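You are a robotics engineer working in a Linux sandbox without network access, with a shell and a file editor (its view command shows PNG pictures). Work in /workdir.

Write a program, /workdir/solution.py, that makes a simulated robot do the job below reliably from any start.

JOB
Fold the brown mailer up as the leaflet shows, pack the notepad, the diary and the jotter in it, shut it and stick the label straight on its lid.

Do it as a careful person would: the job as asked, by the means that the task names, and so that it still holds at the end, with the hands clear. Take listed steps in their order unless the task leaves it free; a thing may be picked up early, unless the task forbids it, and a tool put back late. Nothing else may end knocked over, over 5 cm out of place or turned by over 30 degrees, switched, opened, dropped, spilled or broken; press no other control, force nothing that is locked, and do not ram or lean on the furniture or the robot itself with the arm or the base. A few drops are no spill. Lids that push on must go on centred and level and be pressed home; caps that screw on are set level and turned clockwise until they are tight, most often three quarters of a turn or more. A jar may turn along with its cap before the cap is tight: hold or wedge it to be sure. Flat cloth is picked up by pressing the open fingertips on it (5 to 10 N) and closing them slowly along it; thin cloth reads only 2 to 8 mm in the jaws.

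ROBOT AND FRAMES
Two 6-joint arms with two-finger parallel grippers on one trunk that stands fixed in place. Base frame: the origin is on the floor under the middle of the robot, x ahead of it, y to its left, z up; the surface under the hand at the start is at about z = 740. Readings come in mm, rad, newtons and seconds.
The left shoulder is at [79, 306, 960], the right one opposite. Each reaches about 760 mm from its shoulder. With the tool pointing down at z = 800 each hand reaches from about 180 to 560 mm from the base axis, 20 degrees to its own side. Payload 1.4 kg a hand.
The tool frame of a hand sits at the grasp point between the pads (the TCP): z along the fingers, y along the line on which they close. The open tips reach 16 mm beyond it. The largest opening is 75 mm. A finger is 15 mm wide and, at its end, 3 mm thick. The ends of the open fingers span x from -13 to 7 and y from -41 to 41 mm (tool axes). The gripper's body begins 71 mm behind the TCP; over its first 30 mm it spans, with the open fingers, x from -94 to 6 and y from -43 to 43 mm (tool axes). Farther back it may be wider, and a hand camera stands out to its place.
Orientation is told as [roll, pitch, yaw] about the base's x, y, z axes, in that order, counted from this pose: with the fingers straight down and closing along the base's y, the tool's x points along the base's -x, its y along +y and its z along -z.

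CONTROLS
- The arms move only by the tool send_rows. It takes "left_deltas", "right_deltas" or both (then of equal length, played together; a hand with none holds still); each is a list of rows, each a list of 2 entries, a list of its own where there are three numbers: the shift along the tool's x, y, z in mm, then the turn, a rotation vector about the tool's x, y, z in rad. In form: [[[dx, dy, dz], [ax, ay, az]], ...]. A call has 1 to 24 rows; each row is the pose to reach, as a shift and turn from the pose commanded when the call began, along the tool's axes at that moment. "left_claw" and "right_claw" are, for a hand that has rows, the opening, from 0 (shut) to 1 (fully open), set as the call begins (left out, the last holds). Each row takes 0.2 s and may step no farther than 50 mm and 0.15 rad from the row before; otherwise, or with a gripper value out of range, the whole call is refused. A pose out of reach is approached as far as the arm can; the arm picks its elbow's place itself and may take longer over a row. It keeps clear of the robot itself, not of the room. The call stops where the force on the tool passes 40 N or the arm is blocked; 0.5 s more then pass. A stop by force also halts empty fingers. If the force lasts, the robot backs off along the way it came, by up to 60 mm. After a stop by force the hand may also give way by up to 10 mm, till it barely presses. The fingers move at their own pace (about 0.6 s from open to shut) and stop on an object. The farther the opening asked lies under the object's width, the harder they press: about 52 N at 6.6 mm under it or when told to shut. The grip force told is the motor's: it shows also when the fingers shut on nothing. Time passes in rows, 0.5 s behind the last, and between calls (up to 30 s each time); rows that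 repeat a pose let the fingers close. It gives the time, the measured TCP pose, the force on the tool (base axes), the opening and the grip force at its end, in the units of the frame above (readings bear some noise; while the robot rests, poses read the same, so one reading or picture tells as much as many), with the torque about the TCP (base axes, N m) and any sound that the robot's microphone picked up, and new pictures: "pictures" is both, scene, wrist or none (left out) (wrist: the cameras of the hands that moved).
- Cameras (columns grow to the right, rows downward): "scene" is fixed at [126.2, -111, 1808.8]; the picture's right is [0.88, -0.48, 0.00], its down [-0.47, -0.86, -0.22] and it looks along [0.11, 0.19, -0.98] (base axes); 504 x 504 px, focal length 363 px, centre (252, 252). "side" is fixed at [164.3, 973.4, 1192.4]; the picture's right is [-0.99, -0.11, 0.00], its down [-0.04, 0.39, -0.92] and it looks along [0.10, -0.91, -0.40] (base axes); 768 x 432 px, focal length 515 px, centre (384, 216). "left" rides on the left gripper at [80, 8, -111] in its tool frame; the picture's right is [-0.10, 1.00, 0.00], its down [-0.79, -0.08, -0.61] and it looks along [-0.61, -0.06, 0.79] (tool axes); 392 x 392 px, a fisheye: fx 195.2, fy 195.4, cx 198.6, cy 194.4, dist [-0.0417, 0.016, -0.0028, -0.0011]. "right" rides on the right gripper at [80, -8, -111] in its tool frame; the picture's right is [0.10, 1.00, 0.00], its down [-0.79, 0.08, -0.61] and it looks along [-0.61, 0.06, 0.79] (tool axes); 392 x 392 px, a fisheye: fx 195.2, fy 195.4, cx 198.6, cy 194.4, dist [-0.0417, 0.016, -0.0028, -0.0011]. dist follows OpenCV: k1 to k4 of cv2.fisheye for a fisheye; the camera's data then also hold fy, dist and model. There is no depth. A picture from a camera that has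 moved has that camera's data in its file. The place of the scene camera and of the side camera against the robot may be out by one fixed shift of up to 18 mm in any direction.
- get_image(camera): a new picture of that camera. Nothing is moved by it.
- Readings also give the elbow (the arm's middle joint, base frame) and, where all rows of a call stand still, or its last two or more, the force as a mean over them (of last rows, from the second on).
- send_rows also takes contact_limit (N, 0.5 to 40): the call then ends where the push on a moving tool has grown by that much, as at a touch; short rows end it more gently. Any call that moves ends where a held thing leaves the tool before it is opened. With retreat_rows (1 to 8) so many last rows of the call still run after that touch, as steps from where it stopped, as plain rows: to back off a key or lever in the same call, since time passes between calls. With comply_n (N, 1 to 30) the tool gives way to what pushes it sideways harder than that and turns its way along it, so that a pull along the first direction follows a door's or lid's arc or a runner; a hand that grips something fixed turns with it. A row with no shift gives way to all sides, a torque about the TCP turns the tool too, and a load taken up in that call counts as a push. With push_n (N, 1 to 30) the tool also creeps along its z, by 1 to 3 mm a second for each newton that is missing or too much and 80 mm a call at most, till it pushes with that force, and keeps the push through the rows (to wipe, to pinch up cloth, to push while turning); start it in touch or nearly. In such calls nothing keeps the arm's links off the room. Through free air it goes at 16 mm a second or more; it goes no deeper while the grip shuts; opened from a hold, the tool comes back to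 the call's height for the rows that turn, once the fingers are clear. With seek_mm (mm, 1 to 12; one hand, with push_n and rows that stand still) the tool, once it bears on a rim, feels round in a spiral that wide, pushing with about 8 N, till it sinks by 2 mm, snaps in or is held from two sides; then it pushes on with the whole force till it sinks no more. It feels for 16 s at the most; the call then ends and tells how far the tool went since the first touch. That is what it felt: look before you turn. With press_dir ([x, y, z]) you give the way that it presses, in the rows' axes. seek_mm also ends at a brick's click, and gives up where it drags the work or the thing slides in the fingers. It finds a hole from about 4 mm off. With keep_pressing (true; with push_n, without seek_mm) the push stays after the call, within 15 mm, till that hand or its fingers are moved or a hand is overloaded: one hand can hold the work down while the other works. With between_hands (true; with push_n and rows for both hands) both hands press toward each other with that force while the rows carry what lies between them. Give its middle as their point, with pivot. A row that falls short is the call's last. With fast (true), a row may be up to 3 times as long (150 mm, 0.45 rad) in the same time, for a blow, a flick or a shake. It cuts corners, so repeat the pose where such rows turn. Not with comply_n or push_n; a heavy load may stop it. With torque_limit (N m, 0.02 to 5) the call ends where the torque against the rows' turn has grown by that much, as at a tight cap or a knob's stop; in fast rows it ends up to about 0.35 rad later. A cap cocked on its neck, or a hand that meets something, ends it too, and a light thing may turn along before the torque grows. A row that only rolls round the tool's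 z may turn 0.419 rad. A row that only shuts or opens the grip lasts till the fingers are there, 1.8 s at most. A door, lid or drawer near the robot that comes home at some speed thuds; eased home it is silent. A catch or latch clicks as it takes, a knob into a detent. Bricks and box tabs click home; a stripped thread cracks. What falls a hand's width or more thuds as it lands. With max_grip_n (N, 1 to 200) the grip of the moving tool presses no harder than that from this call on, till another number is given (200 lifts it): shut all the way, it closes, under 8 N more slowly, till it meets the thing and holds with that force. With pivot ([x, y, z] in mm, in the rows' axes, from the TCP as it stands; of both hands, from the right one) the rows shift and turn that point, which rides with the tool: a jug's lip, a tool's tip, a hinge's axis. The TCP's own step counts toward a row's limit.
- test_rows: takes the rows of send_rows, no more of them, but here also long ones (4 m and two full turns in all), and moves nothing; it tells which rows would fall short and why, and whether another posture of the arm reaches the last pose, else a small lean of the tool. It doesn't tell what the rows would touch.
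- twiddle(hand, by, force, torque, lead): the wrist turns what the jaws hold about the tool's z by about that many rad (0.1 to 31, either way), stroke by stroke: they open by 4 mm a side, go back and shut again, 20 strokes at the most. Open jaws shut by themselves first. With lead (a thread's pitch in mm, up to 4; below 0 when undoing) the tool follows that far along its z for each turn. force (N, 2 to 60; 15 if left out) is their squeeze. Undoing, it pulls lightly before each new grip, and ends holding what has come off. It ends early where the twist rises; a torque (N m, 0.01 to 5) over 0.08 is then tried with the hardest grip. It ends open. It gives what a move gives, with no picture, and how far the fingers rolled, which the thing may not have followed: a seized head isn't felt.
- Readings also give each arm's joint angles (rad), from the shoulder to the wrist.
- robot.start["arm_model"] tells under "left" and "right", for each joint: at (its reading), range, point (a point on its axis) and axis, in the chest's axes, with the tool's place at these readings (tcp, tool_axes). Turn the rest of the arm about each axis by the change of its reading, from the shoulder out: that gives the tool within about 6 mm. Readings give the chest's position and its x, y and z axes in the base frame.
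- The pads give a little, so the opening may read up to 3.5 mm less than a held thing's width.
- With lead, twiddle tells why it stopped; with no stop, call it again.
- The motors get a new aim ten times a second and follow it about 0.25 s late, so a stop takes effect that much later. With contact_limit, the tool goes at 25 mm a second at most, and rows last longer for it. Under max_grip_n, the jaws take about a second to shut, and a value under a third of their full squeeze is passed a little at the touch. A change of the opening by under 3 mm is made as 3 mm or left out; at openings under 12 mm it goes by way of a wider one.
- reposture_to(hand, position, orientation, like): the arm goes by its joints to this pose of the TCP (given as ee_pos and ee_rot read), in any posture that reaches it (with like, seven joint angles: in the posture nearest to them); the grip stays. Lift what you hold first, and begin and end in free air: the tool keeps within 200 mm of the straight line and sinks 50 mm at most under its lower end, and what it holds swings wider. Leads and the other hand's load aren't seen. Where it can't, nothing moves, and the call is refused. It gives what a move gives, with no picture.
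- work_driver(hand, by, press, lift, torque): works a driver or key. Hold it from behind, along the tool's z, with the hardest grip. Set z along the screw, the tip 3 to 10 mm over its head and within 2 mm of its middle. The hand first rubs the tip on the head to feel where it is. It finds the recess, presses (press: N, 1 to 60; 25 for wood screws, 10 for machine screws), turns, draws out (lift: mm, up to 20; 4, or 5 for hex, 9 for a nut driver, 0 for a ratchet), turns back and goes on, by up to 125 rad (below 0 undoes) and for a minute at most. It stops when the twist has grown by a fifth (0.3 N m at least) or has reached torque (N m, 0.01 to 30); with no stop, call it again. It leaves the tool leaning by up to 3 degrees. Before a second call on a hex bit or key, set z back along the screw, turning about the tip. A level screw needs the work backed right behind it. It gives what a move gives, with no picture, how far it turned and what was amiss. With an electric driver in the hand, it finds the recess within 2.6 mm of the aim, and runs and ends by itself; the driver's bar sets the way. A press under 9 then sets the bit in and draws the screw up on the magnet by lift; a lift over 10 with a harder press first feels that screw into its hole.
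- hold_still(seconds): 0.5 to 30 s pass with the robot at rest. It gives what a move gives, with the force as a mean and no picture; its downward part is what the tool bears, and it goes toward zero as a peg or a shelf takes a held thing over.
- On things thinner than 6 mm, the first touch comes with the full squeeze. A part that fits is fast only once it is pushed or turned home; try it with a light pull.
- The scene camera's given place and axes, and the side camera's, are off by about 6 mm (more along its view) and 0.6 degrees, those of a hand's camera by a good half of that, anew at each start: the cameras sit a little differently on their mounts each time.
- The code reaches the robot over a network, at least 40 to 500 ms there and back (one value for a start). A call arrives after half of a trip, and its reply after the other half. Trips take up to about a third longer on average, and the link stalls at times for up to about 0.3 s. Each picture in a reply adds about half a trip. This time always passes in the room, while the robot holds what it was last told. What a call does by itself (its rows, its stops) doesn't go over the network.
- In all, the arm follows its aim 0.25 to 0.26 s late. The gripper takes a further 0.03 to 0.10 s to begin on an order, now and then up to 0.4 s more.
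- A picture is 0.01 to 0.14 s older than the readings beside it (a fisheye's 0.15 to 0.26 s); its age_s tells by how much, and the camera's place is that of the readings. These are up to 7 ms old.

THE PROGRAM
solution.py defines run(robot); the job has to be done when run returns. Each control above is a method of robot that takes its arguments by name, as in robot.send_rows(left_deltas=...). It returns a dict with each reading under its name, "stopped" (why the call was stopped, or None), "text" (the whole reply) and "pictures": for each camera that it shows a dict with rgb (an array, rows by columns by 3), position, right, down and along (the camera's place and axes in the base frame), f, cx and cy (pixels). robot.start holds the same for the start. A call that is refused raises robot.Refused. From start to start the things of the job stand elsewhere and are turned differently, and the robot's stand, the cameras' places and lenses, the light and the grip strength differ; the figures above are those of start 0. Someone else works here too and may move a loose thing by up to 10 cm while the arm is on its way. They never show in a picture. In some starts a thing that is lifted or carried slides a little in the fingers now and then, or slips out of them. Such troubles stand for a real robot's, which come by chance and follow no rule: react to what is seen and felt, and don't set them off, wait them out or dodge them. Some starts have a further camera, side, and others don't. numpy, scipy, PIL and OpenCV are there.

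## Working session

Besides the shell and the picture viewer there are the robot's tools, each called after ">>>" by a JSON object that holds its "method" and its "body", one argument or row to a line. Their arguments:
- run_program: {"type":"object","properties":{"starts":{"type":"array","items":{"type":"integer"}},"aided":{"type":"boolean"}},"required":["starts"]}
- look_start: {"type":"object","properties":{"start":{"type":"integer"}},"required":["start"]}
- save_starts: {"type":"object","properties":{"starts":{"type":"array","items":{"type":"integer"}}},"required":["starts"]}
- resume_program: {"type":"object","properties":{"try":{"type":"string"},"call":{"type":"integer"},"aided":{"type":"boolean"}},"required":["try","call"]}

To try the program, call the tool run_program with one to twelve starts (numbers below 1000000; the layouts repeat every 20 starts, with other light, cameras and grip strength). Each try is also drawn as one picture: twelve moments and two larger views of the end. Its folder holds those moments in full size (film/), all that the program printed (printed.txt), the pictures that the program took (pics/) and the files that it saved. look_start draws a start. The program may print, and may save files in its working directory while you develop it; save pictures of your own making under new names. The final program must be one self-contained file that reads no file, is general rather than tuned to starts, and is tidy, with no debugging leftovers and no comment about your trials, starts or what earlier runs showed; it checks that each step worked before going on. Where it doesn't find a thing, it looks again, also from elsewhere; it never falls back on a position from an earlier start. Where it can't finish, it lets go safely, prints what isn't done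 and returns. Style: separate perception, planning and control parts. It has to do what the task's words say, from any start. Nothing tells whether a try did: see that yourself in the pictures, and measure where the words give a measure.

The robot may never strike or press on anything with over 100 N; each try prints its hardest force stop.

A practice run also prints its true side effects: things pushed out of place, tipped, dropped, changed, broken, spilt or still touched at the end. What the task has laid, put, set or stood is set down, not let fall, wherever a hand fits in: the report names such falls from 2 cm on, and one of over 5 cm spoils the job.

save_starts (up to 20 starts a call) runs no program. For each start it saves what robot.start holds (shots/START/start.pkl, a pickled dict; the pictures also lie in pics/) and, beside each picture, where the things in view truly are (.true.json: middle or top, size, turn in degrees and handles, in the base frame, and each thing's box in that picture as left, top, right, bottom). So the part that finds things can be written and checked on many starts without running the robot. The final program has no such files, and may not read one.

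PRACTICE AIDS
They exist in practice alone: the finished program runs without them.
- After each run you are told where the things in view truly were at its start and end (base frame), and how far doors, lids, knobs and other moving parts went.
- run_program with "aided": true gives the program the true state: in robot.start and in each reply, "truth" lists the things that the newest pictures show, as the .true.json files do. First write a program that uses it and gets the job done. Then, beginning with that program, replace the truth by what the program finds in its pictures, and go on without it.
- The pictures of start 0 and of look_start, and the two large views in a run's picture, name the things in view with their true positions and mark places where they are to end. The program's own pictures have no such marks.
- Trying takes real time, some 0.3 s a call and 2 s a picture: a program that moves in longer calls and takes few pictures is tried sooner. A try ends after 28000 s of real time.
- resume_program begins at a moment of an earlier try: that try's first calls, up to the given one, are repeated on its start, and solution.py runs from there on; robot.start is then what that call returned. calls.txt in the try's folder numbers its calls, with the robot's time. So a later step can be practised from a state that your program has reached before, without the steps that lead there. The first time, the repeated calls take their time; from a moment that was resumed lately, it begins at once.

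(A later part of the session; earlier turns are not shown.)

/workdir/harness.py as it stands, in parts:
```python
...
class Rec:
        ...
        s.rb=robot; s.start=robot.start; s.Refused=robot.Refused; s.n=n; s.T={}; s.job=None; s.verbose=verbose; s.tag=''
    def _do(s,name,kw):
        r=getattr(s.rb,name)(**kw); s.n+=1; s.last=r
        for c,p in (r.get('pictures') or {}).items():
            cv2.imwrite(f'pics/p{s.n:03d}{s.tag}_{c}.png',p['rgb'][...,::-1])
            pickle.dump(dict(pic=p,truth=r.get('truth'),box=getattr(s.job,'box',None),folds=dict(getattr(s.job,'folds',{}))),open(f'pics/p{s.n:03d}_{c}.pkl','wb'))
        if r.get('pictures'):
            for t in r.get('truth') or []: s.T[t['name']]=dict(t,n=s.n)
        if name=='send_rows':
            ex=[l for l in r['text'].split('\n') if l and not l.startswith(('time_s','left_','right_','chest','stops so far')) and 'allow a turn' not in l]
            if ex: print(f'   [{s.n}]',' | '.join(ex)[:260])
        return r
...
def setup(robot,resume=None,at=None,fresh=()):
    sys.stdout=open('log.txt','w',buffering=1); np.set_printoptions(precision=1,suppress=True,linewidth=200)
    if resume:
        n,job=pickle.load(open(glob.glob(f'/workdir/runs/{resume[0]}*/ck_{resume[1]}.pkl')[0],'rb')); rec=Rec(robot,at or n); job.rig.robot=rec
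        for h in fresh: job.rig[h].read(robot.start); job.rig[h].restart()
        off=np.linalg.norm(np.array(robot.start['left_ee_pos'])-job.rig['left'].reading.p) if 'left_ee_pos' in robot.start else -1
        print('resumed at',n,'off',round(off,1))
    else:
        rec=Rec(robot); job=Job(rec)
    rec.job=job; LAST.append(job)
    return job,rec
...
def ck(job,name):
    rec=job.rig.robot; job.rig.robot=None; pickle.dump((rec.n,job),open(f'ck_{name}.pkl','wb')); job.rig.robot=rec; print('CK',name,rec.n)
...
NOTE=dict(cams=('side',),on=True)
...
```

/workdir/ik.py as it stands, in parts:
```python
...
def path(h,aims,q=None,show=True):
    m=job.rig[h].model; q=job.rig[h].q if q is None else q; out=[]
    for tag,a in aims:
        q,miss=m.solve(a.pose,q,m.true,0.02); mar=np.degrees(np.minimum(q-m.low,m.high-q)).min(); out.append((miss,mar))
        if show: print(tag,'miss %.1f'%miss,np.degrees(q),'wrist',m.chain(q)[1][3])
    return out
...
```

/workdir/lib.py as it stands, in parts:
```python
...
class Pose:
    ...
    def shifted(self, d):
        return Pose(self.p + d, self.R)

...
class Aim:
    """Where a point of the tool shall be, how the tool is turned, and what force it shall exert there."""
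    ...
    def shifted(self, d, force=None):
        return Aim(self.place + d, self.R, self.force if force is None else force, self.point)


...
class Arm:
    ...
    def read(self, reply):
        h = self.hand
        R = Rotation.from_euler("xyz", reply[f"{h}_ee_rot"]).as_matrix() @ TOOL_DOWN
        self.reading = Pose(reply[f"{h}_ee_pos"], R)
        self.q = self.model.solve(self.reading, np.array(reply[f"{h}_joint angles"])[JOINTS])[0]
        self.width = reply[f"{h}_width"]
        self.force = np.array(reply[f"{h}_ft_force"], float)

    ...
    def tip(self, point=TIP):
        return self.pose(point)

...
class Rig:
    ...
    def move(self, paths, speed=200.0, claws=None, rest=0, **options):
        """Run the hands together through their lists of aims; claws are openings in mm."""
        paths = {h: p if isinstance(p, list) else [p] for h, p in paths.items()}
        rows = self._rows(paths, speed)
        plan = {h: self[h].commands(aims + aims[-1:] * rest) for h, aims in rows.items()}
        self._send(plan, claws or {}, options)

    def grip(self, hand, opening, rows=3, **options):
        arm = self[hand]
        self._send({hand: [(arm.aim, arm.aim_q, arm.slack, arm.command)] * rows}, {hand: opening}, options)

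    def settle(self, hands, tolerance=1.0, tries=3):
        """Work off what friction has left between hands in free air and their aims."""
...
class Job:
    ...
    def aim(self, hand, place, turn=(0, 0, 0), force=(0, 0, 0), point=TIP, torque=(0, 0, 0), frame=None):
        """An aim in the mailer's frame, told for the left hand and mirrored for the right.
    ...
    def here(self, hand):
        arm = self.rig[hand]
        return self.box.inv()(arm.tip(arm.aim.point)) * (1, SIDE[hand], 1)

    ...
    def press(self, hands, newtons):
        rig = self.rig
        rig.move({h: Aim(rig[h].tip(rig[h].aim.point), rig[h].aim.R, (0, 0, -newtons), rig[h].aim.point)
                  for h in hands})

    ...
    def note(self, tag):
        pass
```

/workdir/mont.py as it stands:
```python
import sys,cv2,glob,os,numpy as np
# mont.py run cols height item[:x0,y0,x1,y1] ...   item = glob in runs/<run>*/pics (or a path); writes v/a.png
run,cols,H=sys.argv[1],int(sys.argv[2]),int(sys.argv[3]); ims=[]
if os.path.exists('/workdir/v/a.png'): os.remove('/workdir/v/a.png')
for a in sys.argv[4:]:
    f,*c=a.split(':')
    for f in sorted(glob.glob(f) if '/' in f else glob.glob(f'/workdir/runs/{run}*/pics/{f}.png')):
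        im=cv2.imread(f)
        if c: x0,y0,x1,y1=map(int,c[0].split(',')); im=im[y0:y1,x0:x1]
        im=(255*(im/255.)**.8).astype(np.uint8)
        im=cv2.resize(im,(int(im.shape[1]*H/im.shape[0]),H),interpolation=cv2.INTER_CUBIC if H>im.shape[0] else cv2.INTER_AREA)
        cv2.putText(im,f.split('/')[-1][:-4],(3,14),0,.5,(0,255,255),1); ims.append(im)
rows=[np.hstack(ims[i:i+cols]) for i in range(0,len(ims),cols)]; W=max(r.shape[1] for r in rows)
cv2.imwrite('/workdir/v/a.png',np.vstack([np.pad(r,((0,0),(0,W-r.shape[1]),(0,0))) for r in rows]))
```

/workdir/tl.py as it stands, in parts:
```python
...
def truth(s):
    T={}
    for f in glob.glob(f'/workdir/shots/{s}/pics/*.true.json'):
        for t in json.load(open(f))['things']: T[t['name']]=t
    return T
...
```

>>> {"method": "resume_program", "body": {
  "try": "runs/045_start15",
  "call": 175,
  "aided": true
}}

```text
start 15: the program ran to its end; ended at 281 s after 16 calls; force stops 0; side effects: order box left side is still touched; order box left inner is still touched; picture: runs/048_start15/film.png
truly, at the start (base frame, mm): brown mailer middle [322.0, -11.0, 741.0], turned -82.0 degrees; notepad middle [342.0, 322.0, 748.0], turned -13.0 degrees; brown mailer inside top [326.0, -10.0, 743.0], turned -82.0 degrees; diary middle [472.0, 390.0, 748.0], turned 6.0 degrees; jotter middle [472.0, 270.0, 748.0], turned -127.0 degrees; label middle [506.0, -268.0, 815.0], turned -88.0 degrees; brown mailer front wall middle [235.0, -23.0, 741.0], turned to 0.0 degrees (shut 90.0, open 0.0); brown mailer left inner wall middle [295.0, 189.0, 741.0], turned to 0.0 degrees (shut 90.0, open 0.0); brown mailer right front ear middle [254.0, -153.0, 741.0], turned to -0.0 degrees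 (shut 90.0, open 0.0); brown mailer right outer wall middle [341.0, -147.0, 741.0], turned to 0.0 degrees (shut 90.0, open 0.0); brown mailer left wall top middle [299.0, 157.0, 741.0], turned to 0.0 degrees (shut 90.0, open 0.0); brown mailer left back ear middle [390.0, 131.0, 741.0], turned to 0.0 degrees (shut 90.0, open 0.0); brown mailer left front ear middle [219.0, 107.0, 741.0], turned to -0.0 degrees (shut 90.0, open 0.0); brown mailer back wall middle [410.0, 1.0, 741.0], turned to -0.0 degrees (shut 90.0, open 0.0); brown mailer left outer wall middle [304.0, 125.0, 741.0], turned to 0.0 degrees (shut 90.0, open 0.0); brown mailer right wall top middle [345.0, -179.0, 741.0], turned to 0.0 degrees (shut 90.0, open 0.0)
truly, at the end (base frame, mm): brown mailer middle [361.0, 12.0, 741.0], turned -91.0 degrees; notepad middle [337.0, 365.0, 748.0], turned -1.0 degrees; brown mailer inside top [365.0, 12.0, 743.0], turned -91.0 degrees; diary middle [472.0, 390.0, 748.0], turned 6.0 degrees; jotter middle [481.0, 290.0, 748.0], turned -143.0 degrees; label middle [506.0, -268.0, 815.0], turned -88.0 degrees; brown mailer left wall top middle [362.0, 117.0, 801.0], turned to 65.6 degrees (shut 90.0, open 0.0); brown mailer left inner wall middle [362.0, 114.0, 774.0], turned to 114.3 degrees (shut 90.0, open 0.0); brown mailer left outer wall middle [362.0, 120.0, 771.0], turned to 90.3 degrees (shut 90.0, open 0.0); brown mailer left back ear middle [399.0, 116.0, 772.0], turned to 89.9 degrees (shut 90.0, open 0.0); brown mailer left front ear middle [326.0, 118.0, 772.0], turned to 89.9 degrees (shut 90.0, open 0.0); brown mailer left lid wing middle [434.0, 129.0, 857.0], turned to 6.5 degrees (shut 90.0, open 0.0); brown mailer back wall middle [423.0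, 11.0, 770.0], turned to 82.7 degrees (shut 90.0, open 0.0); brown mailer front wall middle [298.0, 13.0, 770.0], turned to 82.6 degrees (shut 90.0, open 0.0); brown mailer lid middle [435.0, 11.0, 856.0], turned to -0.2 degrees (shut 90.0, open 0.0); brown mailer right lid wing middle [433.0, -107.0, 857.0], turned to 0.3 degrees (shut 90.0, open 0.0)
truly, parts that move: brown mailer front wall turns from 90 (shut) to 0 (open) degrees: 0 at the start, 0 to 91.5 on the way, 82.6 at the end; brown mailer left inner wall turns from 90 (shut) to 0 (open) degrees: 0 at the start, 0 to 114.4 on the way, 114.3 at the end; brown mailer right front ear turns from 90 (shut) to 0 (open) degrees: -0 at the start, -0 to 87.4 on the way, 87.4 at the end; brown mailer right outer wall turns from 90 (shut) to 0 (open) degrees: 0 at the start, -8.4 to 0.8 on the way, 0.8 at the end; brown mailer left wall top turns from 90 (shut) to 0 (open) degrees: 0 at the start, 0 to 65.6 on the way, 65.6 at the end; brown mailer left back ear turns from 90 (shut) to 0 (open) degrees: 0 at the start, 0 to 90 on the way, 89.9 at the end; brown mailer left front ear turns from 90 (shut) to 0 (open) degrees: -0 at the start, -0 to 90 on the way, 89.9 at the end; brown mailer back wall turns from 90 (shut) to 0 (open) degrees: -0 at the start, -0 to 90.4 on the way, 82.7 at the end
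```

```bash
cd /workdir && cat runs/048*/log.txt; python3 mont.py 048 3 300 'p*_side:130,30,620,400'
```

```text
resumed at 175 off 0.2
  TRUE[177] loc [310.2  57.7  60.8] ypr [ 9.5 90.1  0.1] back=90 front=92 Lfe=90 Lo=90 Rbe=73 Rfe=87 Ro=-8 | ~Lbe=90 Li=111 Lt=69 Lw=7
     box [251.9  48.1] 9.5 tilt 90.1
 [180] free l [104.8 105.2  41.5] e[ 2.   1.3 -0.4] r1 F[ 2.3 -2.3  2. ] w8 | r [  39.2 -221.   188.5] e[-0.8 -1.  -1.5] r0 F[-1.9  0.1 -0.3] w0
  TRUE[181] free [309.4  57.9  61.2] ypr [ 9.  90.1 -0.1] back=90 front=91 Lfe=90 Lo=90 Rfe=87 Ro=-2 | ~Lbe=90 Li=111 Lt=69 Lw=7 Rbe=73
[ 17.4 105.2  45.7]
 [182] t26 l [ 36.7 106.8  56.5] e[-4.9  1.6 -4.8] r1 F[0.5 0.8 2.4] w8 | r [ -47.6 -173.6  188.6] e[-0.3 -1.2 -1.4] r0 F[-4.7 -1.2 -1.9] w0
  TRUE[183] t26 [369.   11.5  29.5] ypr [-0.8 27.3  0.7] back=83 front=91 Lbe=90 Lfe=90 Li=113 Lo=90 Lw=6 Rfe=87 | ~Lt=68 Rbe=73 Ro=1
 [184] down l [ 23.6 107.6  48.7] e[6.2 2.4 3.1] r2 F[ 1.3  1.1 10. ] w8 | r [ -47.4 -173.7  188.7] e[-0.1 -1.4 -1.3] r0 F[-2.7 -1.3 -1.2] w0
  TRUE[185] down [363.7  10.6  22.2] ypr [ 0.9 21.5 -0.2] back=83 front=83 Lbe=90 Lfe=90 Li=114 Lo=90 Lw=6 Rfe=87 | ~Lt=67 Rbe=73 Ro=1
CK down 185
 [186] p18 l [  9.2 111.2  35.1] e[-14.3   3.7 -13.6] r3 F[-1.5 -0.6 10.7] w9 | r [ -47.4 -173.7  188.7] e[-0.1 -1.4 -1.3] r0 F[-2.5 -0.3 -0.5] w0
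  TRUE[187] p18 [360.7  12.1   0.4] ypr [-0.9 -0.  -0. ] back=83 front=83 Lbe=90 Lfe=90 Li=114 Lo=90 Lw=6 Rfe=87 | ~Lt=66 Rbe=73 Ro=1
   [188] left hand out of reach, approached as far as the arm can: row 1 (row 1: the arm would meet the robot's body; short by 22.0 mm and 0.035 rad)
EXC Blocked left hand out of reach, approached as far as the arm can: row 1 (row 1: the arm would meet the robot's body; short by 22.0 mm and 0.035 rad) [('run', 19), ('press', 781), ('move', 648), ('_send', 717)]
 [188] at exc l [  7.1 111.7  32.5] e[0. 0. 0.] r0 F[-1.6  0.1 13.8] w8 | r [ -47.2 -173.6  188.5] e[ 0.1 -1.3 -1.5] r0 F[-3.1 -0.8 -1.2] w0
  TRUE[191] exc ([361.0, 12.0, 741.0], -1.0, 0) back=83 front=83 Lbe=90 Lfe=90 Li=114 Lo=90 Lt=66 Lw=6 Rfe=87
```

View /workdir/v/a.png

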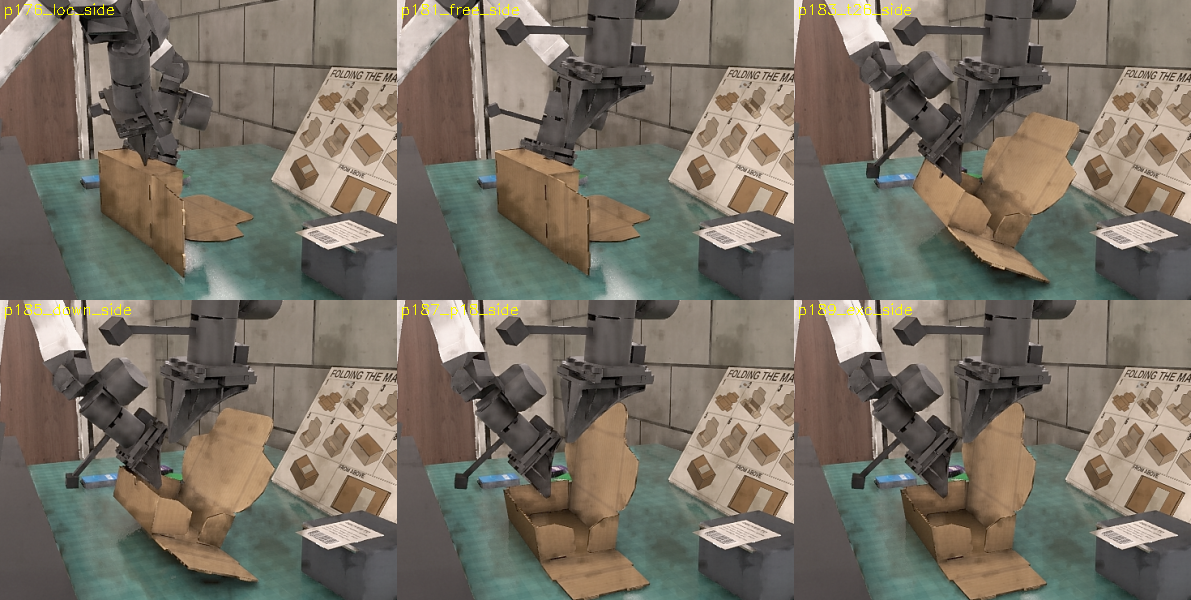

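```bash
cd /workdir
cat > solution.py <<'EOF'
import sys
sys.path.insert(0,'/workdir')
from harness import *
@guard
def run(robot):
    job,rec=setup(robot,('048','down'),at=187,fresh=['left']); rig=job.rig
    A=job.aim; here=job.here; L,R='left','right'
    NOTE['cams']=('side',); job.locate()
    rig.move({R:A(R,(-40,260,200),(0,0,10))})
    T=(0,28,0)
    rig.move({L:A(L,(0,103,40),T)},claws={L:30},rest=3); job.note('open')
    rig.move({L:A(L,(-10,99,80),T)},rest=1,speed=60); job.note('up'); job.locate(); ck(job,'free')
    rig.move({L:A(L,(-10,101,66),T)},rest=3,claws={L:22},max_grip_n=200); rig.settle([L])
    for z,f in ((52,0),(48,8),(44,14),(38,18),(30,18),(24,10)):
        rig.move({L:A(L,(-10,101,z),T,(0,0,-f))},rest=1,speed=30); job.note(f'z{z}')
    rig.grip(L,0,8,max_grip_n=30); job.note('shut')
    rig.grip(L,30,5); job.note('open'); job.locate()
EOF
```

```text
(no output)
```

>>> {"method": "resume_program", "body": {
  "try": "runs/048_start15",
  "call": 187,
  "aided": true
}}

```text
start 15: the program ran to its end; ended at 297 s after 21 calls; force stops 0; side effects: order box is still touched; order box front is still touched; order box left side is still touched; order box left inner is still touched; picture: runs/049_start15/film.png
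truly, at the start (base frame, mm): brown mailer middle [322.0, -11.0, 741.0], turned -82.0 degrees; notepad middle [342.0, 322.0, 748.0], turned -13.0 degrees; brown mailer inside top [326.0, -10.0, 743.0], turned -82.0 degrees; diary middle [472.0, 390.0, 748.0], turned 6.0 degrees; jotter middle [472.0, 270.0, 748.0], turned -127.0 degrees; label middle [506.0, -268.0, 815.0], turned -88.0 degrees; brown mailer front wall middle [235.0, -23.0, 741.0], turned to 0.0 degrees (shut 90.0, open 0.0); brown mailer left inner wall middle [295.0, 189.0, 741.0], turned to 0.0 degrees (shut 90.0, open 0.0); brown mailer right front ear middle [254.0, -153.0, 741.0], turned to -0.0 degrees (shut 90.0, open 0.0); brown mailer right outer wall middle [341.0, -147.0, 741.0], turned to 0.0 degrees (shut 90.0, open 0.0); brown mailer left wall top middle [299.0, 157.0, 741.0], turned to 0.0 degrees (shut 90.0, open 0.0); brown mailer left back ear middle [390.0, 131.0, 741.0], turned to 0.0 degrees (shut 90.0, open 0.0); brown mailer left front ear middle [219.0, 107.0, 741.0], turned to -0.0 degrees (shut 90.0, open 0.0); brown mailer back wall middle [410.0, 1.0, 741.0], turned to -0.0 degrees (shut 90.0, open 0.0); brown mailer left outer wall middle [304.0, 125.0, 741.0], turned to 0.0 degrees (shut 90.0, open 0.0); brown mailer right wall top middle [345.0, -179.0, 741.0], turned to 0.0 degrees (shut 90.0, open 0.0)
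truly, at the end (base frame, mm): brown mailer middle [217.0, 92.0, 754.0], turned -90.0 degrees; notepad middle [337.0, 365.0, 748.0], turned -1.0 degrees; brown mailer inside top [221.0, 92.0, 755.0], turned -90.0 degrees; diary middle [472.0, 390.0, 748.0], turned 6.0 degrees; jotter middle [481.0, 290.0, 748.0], turned -143.0 degrees; label middle [506.0, -268.0, 815.0], turned -88.0 degrees; brown mailer left outer wall middle [223.0, 200.0, 783.0], turned to 90.3 degrees (shut 90.0, open 0.0); brown mailer left inner wall middle [224.0, 193.0, 787.0], turned to 119.3 degrees (shut 90.0, open 0.0); brown mailer left front ear middle [187.0, 197.0, 793.0], turned to 89.9 degrees (shut 90.0, open 0.0); brown mailer left back ear middle [260.0, 197.0, 777.0], turned to 89.9 degrees (shut 90.0, open 0.0); brown mailer front wall middle [161.0, 92.0, 796.0], turned to 81.8 degrees (shut 90.0, open 0.0); brown mailer left lid wing middle [314.0, 210.0, 851.0], turned to 6.5 degrees (shut 90.0, open 0.0); brown mailer back wall middle [285.0, 92.0, 769.0], turned to 81.8 degrees (shut 90.0, open 0.0); brown mailer lid middle [316.0, 92.0, 849.0], turned to -0.5 degrees (shut 90.0, open 0.0); brown mailer right front ear middle [187.0, -14.0, 793.0], turned to 86.8 degrees (shut 90.0, open 0.0); brown mailer right back ear middle [261.0, -21.0, 776.0], turned to 72.9 degrees (shut 90.0, open 0.0)
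truly, parts that move: brown mailer front wall turns from 90 (shut) to 0 (open) degrees: 0 at the start, 0 to 91.5 on the way, 81.8 at the end; brown mailer left inner wall turns from 90 (shut) to 0 (open) degrees: 0 at the start, 0 to 119.5 on the way, 119.3 at the end; brown mailer right front ear turns from 90 (shut) to 0 (open) degrees: -0 at the start, -0 to 87.4 on the way, 86.8 at the end; brown mailer right outer wall turns from 90 (shut) to 0 (open) degrees: 0 at the start, -8.4 to 0.8 on the way, 0.8 at the end; brown mailer left wall top turns from 90 (shut) to 0 (open) degrees: 0 at the start, 0 to 57.1 on the way, 57.1 at the end; brown mailer left back ear turns from 90 (shut) to 0 (open) degrees: 0 at the start, 0 to 90 on the way, 89.9 at the end; brown mailer left front ear turns from 90 (shut) to 0 (open) degrees: -0 at the start, -0 to 90 on the way, 89.9 at the end; brown mailer back wall turns from 90 (shut) to 0 (open) degrees: -0 at the start, -0 to 90.4 on the way, 81.8 at the end
```

```bash
cd /workdir && cat runs/049*/log.txt
```

```text
resumed at 185 off 0.0
  TRUE[189] loc [360.7  12.1   0.4] ypr [-0.9 -0.  -0. ] back=83 front=83 Lbe=90 Lfe=90 Li=114 Lo=90 Lw=6 Rfe=87 | ~Lt=66 Rbe=73 Ro=1
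 [191] open l [-40.1 132.1   6.3] e[-40.1  29.1 -33.7] r12 F[-2.1  1.7  3.4] w30 | r [ -41.1 -261.9  199.6] e[-1.1 -1.9 -0.4] r0 F[3.8 0.9 0.7] w0
  TRUE[192] open [313.7  43.    0.6] ypr [-1.2 -0.1  0. ] back=81 front=81 Lbe=89 Lfe=89 Li=107 Lo=89 Lw=6 Rbe=73 Rfe=87 | ~Lt=57 Ro=1
 [193] up l [-53.7 129.8  42.4] e[-43.7  30.8 -37.6] r15 F[ 1.8 -0.7 -3.3] w30 | r [ -41.2 -261.9  199.6] e[-1.2 -1.9 -0.4] r0 F[ 2.4 -0.3  0.2] w0
  TRUE[194] up [295.8  48.5  23.8] ypr [-3.7  3.5  6.7] back=81 front=81 Lbe=89 Lfe=89 Li=103 Lo=89 Lw=6 Rfe=87 | ~Lt=56 Rbe=73 Ro=1
  TRUE[196] loc [295.8  48.5  23.8] ypr [-3.7  3.5  6.7] back=81 front=81 Lbe=89 Lfe=89 Li=103 Lo=89 Lt=54 Lw=6 Rfe=87 | ~Rbe=73 Ro=1
CK free 196
 [201] z52 l [-60.6 134.2  32.3] e[-50.6  33.2 -19.7] r15 F[0.1 0.4 1.7] w21 | r [  38.1 -296.1  199.2] e[-2.  -2.  -0.8] r0 F[2.9 0.7 0.5] w0
  TRUE[202] z52 [227.9  85.9  18.3] ypr [-4.8  9.   3.8] back=82 front=81 Lbe=90 Lfe=90 Li=114 Lo=90 Lt=54 Lw=6 Rfe=87 | ~Rbe=73 Ro=1
 [203] z48 l [-78.5 144.9  22.1] e[-68.5  43.9 -25.9] r18 F[ 0.7 -0.1  1.8] w21 | r [  38.1 -296.3  199.3] e[-2.  -2.2 -0.7] r0 F[ 2.2  1.  -0.7] w0
  TRUE[204] z48 [218.2  90.9  14.3] ypr [-0.6 11.5  0.7] back=82 front=82 Lbe=90 Lfe=90 Li=119 Lo=90 Lt=56 Lw=6 Rfe=87 | ~Rbe=73 Ro=1
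   [205] left hand out of reach, approached as far as the arm can: row 2 (row 2: the arm would meet the robot's body; short by 9.0 mm and 0.035 rad)
EXC Blocked left hand out of reach, approached as far as the arm can: row 2 (row 2: the arm would meet the robot's body; short by 9.0 mm and 0.035 rad) [('run', 15), ('move', 648), ('_send', 717)]
 [205] at exc l [-83.  147.7  19.3] e[0. 0. 0.] r0 F[ 1.  -0.5  3.8] w21 | r [  38.1 -296.3  199.3] e[-2.  -2.2 -0.7] r0 F[ 1.1  0.8 -0.3] w0
  TRUE[208] exc ([217.0, 92.0, 754.0], 0.0, 13) back=82 front=82 Lbe=90 Lfe=90 Li=119 Lo=90 Lt=57 Lw=6 Rfe=87
```

```bash
cd /workdir && python3 - <<'EOF'
s=open('harness.py').read()
s=s.replace("""    def _do(s,name,kw):
""","""    def _do(s,name,kw):
        if s.job is not None and name!='get_image':
            os.makedirs('ck',exist_ok=True); s.job.rig.robot=None; pickle.dump((s.n,s.job),open(f'ck/{s.n}.pkl','wb')); s.job.rig.robot=s
""")
s=s.replace("""n,job=pickle.load(open(glob.glob(f'/workdir/runs/{resume[0]}*/ck_{resume[1]}.pkl')[0],'rb'));""","""f=f'ck/{resume[1]}' if isinstance(resume[1],int) else f'ck_{resume[1]}'
        n,job=pickle.load(open(glob.glob(f'/workdir/runs/{resume[0]}*/{f}.pkl')[0],'rb'));""")
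open('harness.py','w').write(s)
EOF
cat > solution.py <<'EOF'
import sys
sys.path.insert(0,'/workdir')
from harness import *
@guard
def run(robot):
    job,rec=setup(robot,('048','down')); rig=job.rig
    A=job.aim; here=job.here; L,R='left','right'
    NOTE['cams']=('side',)
    a=rig[L].aim
    rig.move({L:a.shifted((8,0,0),(0,0,-16)),R:A(R,(-40,260,200),(0,0,10))},rest=2); job.note('flat')
    T=(0,28,0); job.press([L],2); job.locate(); h=here(L)
    rig.move({L:A(L,(h[0],103,h[2]),T)},claws={L:30},rest=3,max_grip_n=200); job.note('open')
    rig.move({L:A(L,(0,99,80),T)},rest=1,speed=60); job.note('up'); job.locate(); ck(job,'free')
    rig.move({L:A(L,(-5,101,66),T)},rest=3,claws={L:22},max_grip_n=200); rig.settle([L])
    for z,f in ((52,0),(48,8),(44,14),(38,18),(30,18),(24,10)):
        rig.move({L:A(L,(-5,101,z),T,(0,0,-f))},rest=1,speed=30); job.note(f'z{z}')
    rig.grip(L,0,8,max_grip_n=30); job.note('shut')
    rig.grip(L,30,5); job.note('open'); job.locate()
EOF
```

```text
(no output)
```

>>> {"method": "resume_program", "body": {
  "try": "runs/048_start15",
  "call": 185,
  "aided": true
}}

```text
start 15: the program ran to its end; ended at 298 s after 23 calls; force stops 0; side effects: order box left side is still touched; order box left inner is still touched; order box left front ear is still touched; picture: runs/050_start15/film.png
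truly, at the start (base frame, mm): brown mailer middle [322.0, -11.0, 741.0], turned -82.0 degrees; notepad middle [342.0, 322.0, 748.0], turned -13.0 degrees; brown mailer inside top [326.0, -10.0, 743.0], turned -82.0 degrees; diary middle [472.0, 390.0, 748.0], turned 6.0 degrees; jotter middle [472.0, 270.0, 748.0], turned -127.0 degrees; label middle [506.0, -268.0, 815.0], turned -88.0 degrees; brown mailer front wall middle [235.0, -23.0, 741.0], turned to 0.0 degrees (shut 90.0, open 0.0); brown mailer left inner wall middle [295.0, 189.0, 741.0], turned to 0.0 degrees (shut 90.0, open 0.0); brown mailer right front ear middle [254.0, -153.0, 741.0], turned to -0.0 degrees (shut 90.0, open 0.0); brown mailer right outer wall middle [341.0, -147.0, 741.0], turned to 0.0 degrees (shut 90.0, open 0.0); brown mailer left wall top middle [299.0, 157.0, 741.0], turned to 0.0 degrees (shut 90.0, open 0.0); brown mailer left back ear middle [390.0, 131.0, 741.0], turned to 0.0 degrees (shut 90.0, open 0.0); brown mailer left front ear middle [219.0, 107.0, 741.0], turned to -0.0 degrees (shut 90.0, open 0.0); brown mailer back wall middle [410.0, 1.0, 741.0], turned to -0.0 degrees (shut 90.0, open 0.0); brown mailer left outer wall middle [304.0, 125.0, 741.0], turned to 0.0 degrees (shut 90.0, open 0.0); brown mailer right wall top middle [345.0, -179.0, 741.0], turned to 0.0 degrees (shut 90.0, open 0.0)
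truly, at the end (base frame, mm): brown mailer middle [371.0, -12.0, 761.0], turned -68.0 degrees; notepad middle [337.0, 365.0, 748.0], turned -1.0 degrees; brown mailer inside top [375.0, -10.0, 762.0], turned -68.0 degrees; diary middle [472.0, 390.0, 748.0], turned 6.0 degrees; jotter middle [481.0, 290.0, 748.0], turned -143.0 degrees; label middle [506.0, -268.0, 815.0], turned -88.0 degrees; brown mailer left inner wall middle [311.0, 139.0, 779.0], turned to 63.1 degrees (shut 90.0, open 0.0); brown mailer left wall top middle [310.0, 144.0, 750.0], turned to 35.2 degrees (shut 90.0, open 0.0); brown mailer left outer wall middle [321.0, 114.0, 744.0], turned to 16.0 degrees (shut 90.0, open 0.0); brown mailer left front ear middle [275.0, 85.0, 773.0], turned to 50.9 degrees (shut 90.0, open 0.0); brown mailer left back ear middle [371.0, 116.0, 775.0], turned to 68.1 degrees (shut 90.0, open 0.0); brown mailer left lid wing middle [416.0, 152.0, 846.0], turned to 6.6 degrees (shut 90.0, open 0.0); brown mailer front wall middle [302.0, -34.0, 786.0], turned to 62.4 degrees (shut 90.0, open 0.0); brown mailer back wall middle [435.0, 19.0, 787.0], turned to 67.4 degrees (shut 90.0, open 0.0); brown mailer right front ear middle [362.0, -121.0, 816.0], turned to 87.1 degrees (shut 90.0, open 0.0); brown mailer right inner wall middle [444.0, -195.0, 801.0], turned to 0.7 degrees (shut 90.0, open 0.0)
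truly, parts that move: brown mailer front wall turns from 90 (shut) to 0 (open) degrees: 0 at the start, 0 to 91.5 on the way, 62.4 at the end; brown mailer left inner wall turns from 90 (shut) to 0 (open) degrees: 0 at the start, 0 to 114.9 on the way, 63.1 at the end; brown mailer right front ear turns from 90 (shut) to 0 (open) degrees: -0 at the start, -0 to 87.4 on the way, 87.1 at the end; brown mailer right outer wall turns from 90 (shut) to 0 (open) degrees: 0 at the start, -8.4 to 0.8 on the way, 0.8 at the end; brown mailer left wall top turns from 90 (shut) to 0 (open) degrees: 0 at the start, 0 to 40.4 on the way, 35.2 at the end; brown mailer left back ear turns from 90 (shut) to 0 (open) degrees: 0 at the start, 0 to 90 on the way, 68.1 at the end; brown mailer left front ear turns from 90 (shut) to 0 (open) degrees: -0 at the start, -0 to 90 on the way, 50.9 at the end; brown mailer back wall turns from 90 (shut) to 0 (open) degrees: -0 at the start, -0 to 90.4 on the way, 67.4 at the end
```

```bash
cd /workdir && cat runs/050*/log.txt; ls runs/050*/ck
```

```text
resumed at 185 off 0.1
 [186] flat l [ 24.4 110.5  47.2] e[-1.   5.3  1.6] r2 F[-7.4  3.2 19.7] w8 | r [ -40.2 -262.1  200.3] e[-0.2 -2.1  0.3] r0 F[3.1 0.8 0.4] w0
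  TRUE[187] flat [364.4  10.5  22.4] ypr [ 0.8 21.7 -0.2] back=83 front=83 Lbe=90 Lfe=90 Li=114 Lo=90 Lw=6 Rfe=87 | ~Lt=67 Rbe=73 Ro=1
  TRUE[190] loc [362.9  11.7  22.2] ypr [-0.5 21.3 -0.1] back=83 front=83 Lbe=90 Lfe=90 Li=115 Lo=90 Lw=6 Rfe=87 | ~Lt=66 Rbe=73 Ro=1
     box [358.9  11.7] -0.5 tilt 21.3
 [191] open l [ 40.6 104.   47.3] e[-2.   1.  -2.8] r0 F[-3.2  0.8 -0.7] w30 | r [ -21.8 -263.9  200.4] e[-0.3 -2.1  0.4] r0 F[3.2 0.1 0.5] w0
  TRUE[192] open [367.9  17.8   1.5] ypr [-3.9  0.   0.5] back=77 front=77 Lbe=89 Lfe=89 Li=89 Lo=88 Lw=6 Rbe=73 Rfe=87 | ~Lt=48 Ro=1
 [193] up l [ -1.9 100.   78.6] e[-1.9  1.  -1.4] r0 F[ 2.3 -0.3 -1.2] w30 | r [ -21.8 -263.9  200.4] e[-0.3 -2.1  0.4] r0 F[ 2.3 -0.6  0.4] w0
  TRUE[194] up [356.9   6.1   0.5] ypr [ 1.9 -0.1 -0.1] back=68 front=63 Lbe=76 Lfe=82 Li=67 Lo=52 Lt=39 Lw=6 Rfe=87 | ~Rbe=73 Ro=1
  TRUE[196] loc [356.9   6.1   0.5] ypr [ 1.9 -0.1 -0.1] back=68 front=63 Lbe=76 Lfe=82 Li=67 Lo=52 Lt=39 Lw=6 Rfe=87 | ~Rbe=73 Ro=1
CK free 196
 [201] z52 l [ -3.9 102.   66.2] e[ 1.1  1.  14.2] r0 F[-3.3  1.3 15.2] w22 | r [ -30.9 -257.4  200.5] e[-0.5 -2.2  0.5] r0 F[ 2.3  0.3 -0.5] w0
  TRUE[202] z52 [356.6   6.1   0.5] ypr [ 2. -0. -0.] back=68 front=63 Lbe=77 Lfe=82 Li=70 Lo=51 Lt=40 Lw=6 Rfe=87 | ~Rbe=73 Ro=1
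 [203] z48 l [ -4.4 105.6  64. ] e[ 0.6  4.6 16. ] r2 F[-5.4  1.2 26.8] w22 | r [ -30.9 -257.4  200.5] e[-0.6 -2.2  0.5] r0 F[2.  0.6 0.3] w0
  TRUE[204] z48 [356.7   6.    0.7] ypr [ 2.  -0.  -0.1] back=69 front=63 Lbe=70 Lfe=82 Li=71 Lo=47 Lt=40 Lw=6 Rfe=87 | ~Rbe=73 Ro=1
   [205] left hand out of reach, approached as far as the arm can: row 2 (row 2: the arm would meet the robot's body; short by 4.0 mm and 0.017 rad)
EXC Blocked left hand out of reach, approached as far as the arm can: row 2 (row 2: the arm would meet the robot's body; short by 4.0 mm and 0.017 rad) [('run', 16), ('move', 648), ('_send', 717)]
 [205] at exc l [-43.8 132.8  10.7] e[0. 0. 0.] r0 F[ 1.1  2.5 -0.8] w22 | r [ -31.  -257.4  200.5] e[-0.7 -2.2  0.5] r0 F[ 2.4  0.3 -0.1] w0
  TRUE[208] exc ([371.0, -12.0, 761.0], 22.0, 10) back=67 front=62 Lbe=68 Lfe=51 Li=63 Lo=16 Lt=35 Lw=7 Rfe=87 Ri=1
185.pkl
187.pkl
190.pkl
192.pkl
196.pkl
197.pkl
198.pkl
199.pkl
200.pkl
202.pkl
204.pkl
```

```bash
cd /workdir
python3 - <<'EOF'
import tl,json
T=tl.truth(15)
for n,t in T.items():
    if 'left' in n or 'wall' in n and 'right' not in n or n in('brown mailer','brown mailer inside','label') or 'lid' in n or 'tuck' in n: print(json.dumps(t))
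EOF
python3 - <<'EOF'
import pickle,glob,json
for f in sorted(glob.glob('/workdir/runs/045*/pics/p*.pkl'))[-3:]:
    d=pickle.load(open(f,'rb'))
    for t in d['truth']:
        if 'left' in t['name'] : print(f[-16:],json.dumps(t))
EOF
```

```text
{"name": "brown mailer", "centre": [322.0, -11.0, 741.0], "size": [216.0, 118.0, 3.0], "yaw": -82.0, "tilt": 0, "foot_top_z": [740.0, 743.0], "box": [12, 60, 120, 165]}
{"name": "brown mailer inside", "top": [326.0, -10.0, 743.0], "size": [172.0, 91.0], "yaw": -82.0}
{"name": "label", "centre": [506.0, -268.0, 815.0], "size": [62.0, 90.0, 0.0], "yaw": -88.0, "tilt": 0, "foot_top_z": [814.0, 816.0], "box": [5, 204, 31, 230]}
{"name": "brown mailer front wall", "centre": [235.0, -23.0, 741.0], "moves": "turns", "axis": [-0.14, 0.99, 0.0], "pivot": [264.0, -19.0, 741.0], "now": 0.0, "shut_open": [90.0, 0.0], "box": [5, 36, 96, 125]}
{"name": "brown mailer left inner wall", "centre": [295.0, 189.0, 741.0], "handles": [[292.0, 209.0, 741.0]], "moves": "turns", "axis": [0.99, 0.14, 0.0], "pivot": [299.0, 161.0, 741.0], "now": 0.0, "shut_open": [90.0, 0.0], "box": [103, 40, 173, 116]}
{"name": "brown mailer left wall top", "centre": [299.0, 157.0, 741.0], "moves": "turns", "axis": [0.99, 0.14, 0.0], "pivot": [300.0, 154.0, 741.0], "now": 0.0, "shut_open": [90.0, 0.0], "box": [100, 49, 147, 117]}
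{"name": "brown mailer left back ear", "centre": [390.0, 131.0, 741.0], "handles": [[384.0, 151.0, 741.0]], "moves": "turns", "axis": [0.99, 0.14, 0.0], "pivot": [396.0, 105.0, 741.0], "now": 0.0, "shut_open": [90.0, 0.0], "box": [105, 116, 142, 151]}
{"name": "brown mailer left front ear", "centre": [219.0, 107.0, 741.0], "handles": [[220.0, 128.0, 741.0]], "moves": "turns", "axis": [0.99, 0.14, 0.0], "pivot": [220.0, 81.0, 741.0], "now": -0.0, "shut_open": [90.0, 0.0], "box": [63, 29, 117, 75]}
{"name": "brown mailer back wall", "centre": [410.0, 1.0, 741.0], "moves": "turns", "axis": [0.14, -0.99, 0.0], "pivot": [381.0, -3.0, 741.0], "now": -0.0, "shut_open": [90.0, 0.0], "box": [40, 123, 122, 179]}
{"name": "brown mailer left outer wall", "centre": [304.0, 125.0, 741.0], "moves": "turns", "axis": [0.99, 0.14, 0.0], "pivot": [308.0, 96.0, 741.0], "now": 0.0, "shut_open": [90.0, 0.0], "box": [71, 47, 147, 131]}
cs/p178_left.pkl {"name": "brown mailer left inner wall", "centre": [330.0, 154.0, 800.0], "handles": [[313.0, 142.0, 800.0]], "moves": "turns", "axis": [-0.01, 0.0, -1.0], "pivot": [353.0, 171.0, 800.0], "now": 94.9, "shut_open": [90.0, 0.0]}
cs/p178_left.pkl {"name": "brown mailer left wall top", "centre": [351.0, 173.0, 800.0], "moves": "turns", "axis": [-0.01, 0.0, -1.0], "pivot": [349.0, 176.0, 800.0], "now": 61.4, "shut_open": [90.0, 0.0]}
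cs/p178_left.pkl {"name": "brown mailer left outer wall", "centre": [321.0, 170.0, 800.0], "moves": "turns", "axis": [-0.01, 0.0, -1.0], "pivot": [292.0, 164.0, 801.0], "now": 88.4, "shut_open": [90.0, 0.0]}
cs/p178_left.pkl {"name": "brown mailer left back ear", "centre": [320.0, 166.0, 768.0], "handles": [[316.0, 165.0, 789.0]], "moves": "turns", "axis": [0.98, 0.17, 0.0], "pivot": [322.0, 166.0, 742.0], "now": 89.5, "shut_open": [90.0, 0.0]}
cs/p178_left.pkl {"name": "brown mailer left front ear", "centre": [320.0, 166.0, 833.0], "handles": [[315.0, 165.0, 812.0]], "moves": "turns", "axis": [-0.98, -0.17, 0.03], "pivot": [322.0, 166.0, 859.0], "now": 89.5, "shut_open": [90.0, 0.0]}
cs/p178_left.pkl {"name": "brown mailer left lid wing", "centre": [405.0, 194.0, 744.0], "handles": [[414.0, 216.0, 746.0]], "moves": "turns", "axis": [0.98, 0.17, 0.0], "pivot": [406.0, 173.0, 742.0], "now": 5.9, "shut_open": [90.0, 0.0]}
cs/p180_side.pkl {"name": "brown mailer left wall top", "centre": [352.0, 174.0, 800.0], "moves": "turns", "axis": [-0.01, 0.0, -1.0], "pivot": [350.0, 176.0, 800.0], "now": 51.7, "shut_open": [90.0, 0.0]}
cs/p180_side.pkl {"name": "brown mailer left inner wall", "centre": [344.0, 145.0, 800.0], "handles": [[336.0, 126.0, 800.0]], "moves": "turns", "axis": [-0.01, 0.0, -1.0], "pivot": [355.0, 172.0, 800.0], "now": 72.3, "shut_open": [90.0, 0.0]}
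cs/p180_side.pkl {"name": "brown mailer left lid wing", "centre": [405.0, 194.0, 743.0], "handles": [[414.0, 216.0, 744.0]], "moves": "turns", "axis": [0.98, 0.17, 0.0], "pivot": [406.0, 173.0, 742.0], "now": 3.1, "shut_open": [90.0, 0.0]}
cs/p180_side.pkl {"name": "brown mailer left front ear", "centre": [320.0, 166.0, 833.0], "handles": [[315.0, 165.0, 812.0]], "moves": "turns", "axis": [-0.98, -0.17, 0.04], "pivot": [323.0, 166.0, 859.0], "now": 89.5, "shut_open": [90.0, 0.0]}
cs/p180_side.pkl {"name": "brown mailer left outer wall", "centre": [321.0, 170.0, 801.0], "moves": "turns", "axis": [-0.01, 0.0, -1.0], "pivot": [293.0, 164.0, 801.0], "now": 88.0, "shut_open": [90.0, 0.0]}
cs/p181_left.pkl {"name": "brown mailer left wall top", "centre": [352.0, 174.0, 800.0], "moves": "turns", "axis": [-0.01, 0.0, -1.0], "pivot": [350.0, 176.0, 800.0], "now": 51.6, "shut_open": [90.0, 0.0]}
cs/p181_left.pkl {"name": "brown mailer left inner wall", "centre": [344.0, 145.0, 800.0], "handles": [[336.0, 126.0, 800.0]], "moves": "turns", "axis": [-0.01, 0.0, -1.0], "pivot": [355.0, 172.0, 800.0], "now": 72.1, "shut_open": [90.0, 0.0]}
cs/p181_left.pkl {"name": "brown mailer left lid wing", "centre": [405.0, 194.0, 743.0], "handles": [[414.0, 216.0, 744.0]], "moves": "turns", "axis": [0.98, 0.17, 0.0], "pivot": [406.0, 173.0, 742.0], "now": 3.1, "shut_open": [90.0, 0.0]}
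cs/p181_left.pkl {"name": "brown mailer left front ear", "centre": [320.0, 166.0, 833.0], "handles": [[315.0, 165.0, 812.0]], "moves": "turns", "axis": [-0.98, -0.17, 0.04], "pivot": [323.0, 166.0, 859.0], "now": 89.5, "shut_open": [90.0, 0.0]}
cs/p181_left.pkl {"name": "brown mailer left outer wall", "centre": [321.0, 170.0, 801.0], "moves": "turns", "axis": [-0.01, 0.0, -1.0], "pivot": [293.0, 164.0, 801.0], "now": 88.0, "shut_open": [90.0, 0.0]}
```

```bash
cd /workdir && cat > solution.py <<'EOF'
import sys
sys.path.insert(0,'/workdir')
from harness import *
import harness
harness.brief=lambda f:' '.join(f"{n if ' ' not in n else n[0].upper()+''.join(w[0] for w in n.split()[1:])}={a:.1f}" for n,a in sorted(f.items()) if n in('front','back','left top','left inner','left outer'))
@guard
def run(robot):
    job,rec=setup(robot,('044','t130')); rig=job.rig
    A=job.aim; here=job.here; L,R='left','right'
    NOTE['cams']=('side','left'); job.locate()
    for w,X,v in ((32,38,96),(22,38,100)):
        rig.move({L:A(L,(X,v,38),(0,-21,0),frame=job.lying)},claws={L:w},rest=4,speed=40,max_grip_n=200); job.note(f'w{w}')
    for n in (10,3):
        job.press([R],n); job.note(f'p{n}')
    a=Aim(rig[R].tip(),rig[R].aim.R)
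    for z in (1,4,8,20):
        rig.move({R:a.shifted((0,0,z))},rest=1); job.note(f'z{z}')
    for w in (16,0):
        rig.grip(L,w,6); job.note(f'w{w}')
EOF
```

```text
(no output)
```

>>> {"method": "resume_program", "body": {
  "try": "runs/044_start15",
  "call": 161,
  "aided": true
}}

```text
start 15: the program ran to its end; ended at 275 s after 32 calls; force stops 0; side effects: order box left side is still touched; order box left inner is still touched; picture: runs/051_start15/film.png
truly, at the start (base frame, mm): brown mailer middle [322.0, -11.0, 741.0], turned -82.0 degrees; notepad middle [342.0, 322.0, 748.0], turned -13.0 degrees; brown mailer inside top [326.0, -10.0, 743.0], turned -82.0 degrees; diary middle [472.0, 390.0, 748.0], turned 6.0 degrees; jotter middle [472.0, 270.0, 748.0], turned -127.0 degrees; label middle [506.0, -268.0, 815.0], turned -88.0 degrees; brown mailer front wall middle [235.0, -23.0, 741.0], turned to 0.0 degrees (shut 90.0, open 0.0); brown mailer left inner wall middle [295.0, 189.0, 741.0], turned to 0.0 degrees (shut 90.0, open 0.0); brown mailer right front ear middle [254.0, -153.0, 741.0], turned to -0.0 degrees (shut 90.0, open 0.0); brown mailer right outer wall middle [341.0, -147.0, 741.0], turned to 0.0 degrees (shut 90.0, open 0.0); brown mailer left wall top middle [299.0, 157.0, 741.0], turned to 0.0 degrees (shut 90.0, open 0.0); brown mailer left back ear middle [390.0, 131.0, 741.0], turned to 0.0 degrees (shut 90.0, open 0.0); brown mailer left front ear middle [219.0, 107.0, 741.0], turned to -0.0 degrees (shut 90.0, open 0.0); brown mailer back wall middle [410.0, 1.0, 741.0], turned to -0.0 degrees (shut 90.0, open 0.0); brown mailer left outer wall middle [304.0, 125.0, 741.0],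 turned to 0.0 degrees (shut 90.0, open 0.0); brown mailer right wall top middle [345.0, -179.0, 741.0], turned to 0.0 degrees (shut 90.0, open 0.0)
truly, at the end (base frame, mm): brown mailer middle [310.0, 54.0, 801.0], turned -83.0 degrees; notepad middle [337.0, 365.0, 748.0], turned -1.0 degrees; brown mailer inside top [312.0, 54.0, 797.0], turned -83.0 degrees; diary middle [472.0, 390.0, 748.0], turned 6.0 degrees; jotter middle [481.0, 290.0, 748.0], turned -143.0 degrees; label middle [506.0, -268.0, 815.0], turned -88.0 degrees; brown mailer left outer wall middle [325.0, 165.0, 801.0], turned to 90.0 degrees (shut 90.0, open 0.0); brown mailer left front ear middle [327.0, 162.0, 837.0], turned to 89.8 degrees (shut 90.0, open 0.0); brown mailer front wall middle [338.0, 58.0, 863.0], turned to 82.6 degrees (shut 90.0, open 0.0); brown mailer right front ear middle [354.0, -47.0, 837.0], turned to 87.2 degrees (shut 90.0, open 0.0); brown mailer left lid wing middle [411.0, 186.0, 744.0], turned to 6.5 degrees (shut 90.0, open 0.0); brown mailer back wall middle [339.0, 58.0, 742.0], turned to 89.8 degrees (shut 90.0, open 0.0); brown mailer right outer wall middle [328.0, -82.0, 801.0], turned to -0.8 degrees (shut 90.0, open 0.0); brown mailer lid middle [425.0, 69.0, 742.0], turned to 0.2 degrees (shut 90.0, open 0.0); brown mailer right back ear middle [352.0, -54.0, 767.0], turned to 73.2 degrees (shut 90.0, open 0.0); brown mailer right wall top middle [331.0, -114.0, 801.0], turned to -0.3 degrees (shut 90.0, open 0.0)
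truly, parts that move: brown mailer front wall turns from 90 (shut) to 0 (open) degrees: 0 at the start, 0 to 91.5 on the way, 82.6 at the end; brown mailer left inner wall turns from 90 (shut) to 0 (open) degrees: 0 at the start, 0 to 0 on the way, 0 at the end; brown mailer right front ear turns from 90 (shut) to 0 (open) degrees: -0 at the start, -0 to 87.4 on the way, 87.2 at the end; brown mailer right outer wall turns from 90 (shut) to 0 (open) degrees: 0 at the start, -7.7 to 0 on the way, -0.8 at the end; brown mailer left wall top turns from 90 (shut) to 0 (open) degrees: 0 at the start, 0 to 71.7 on the way, 69.8 at the end; brown mailer left back ear turns from 90 (shut) to 0 (open) degrees: 0 at the start, 0 to 0 on the way, 0 at the end; brown mailer left front ear turns from 90 (shut) to 0 (open) degrees: -0 at the start, -0 to 90 on the way, 89.8 at the end; brown mailer back wall turns from 90 (shut) to 0 (open) degrees: -0 at the start, -0 to 91.4 on the way, 89.8 at the end
```

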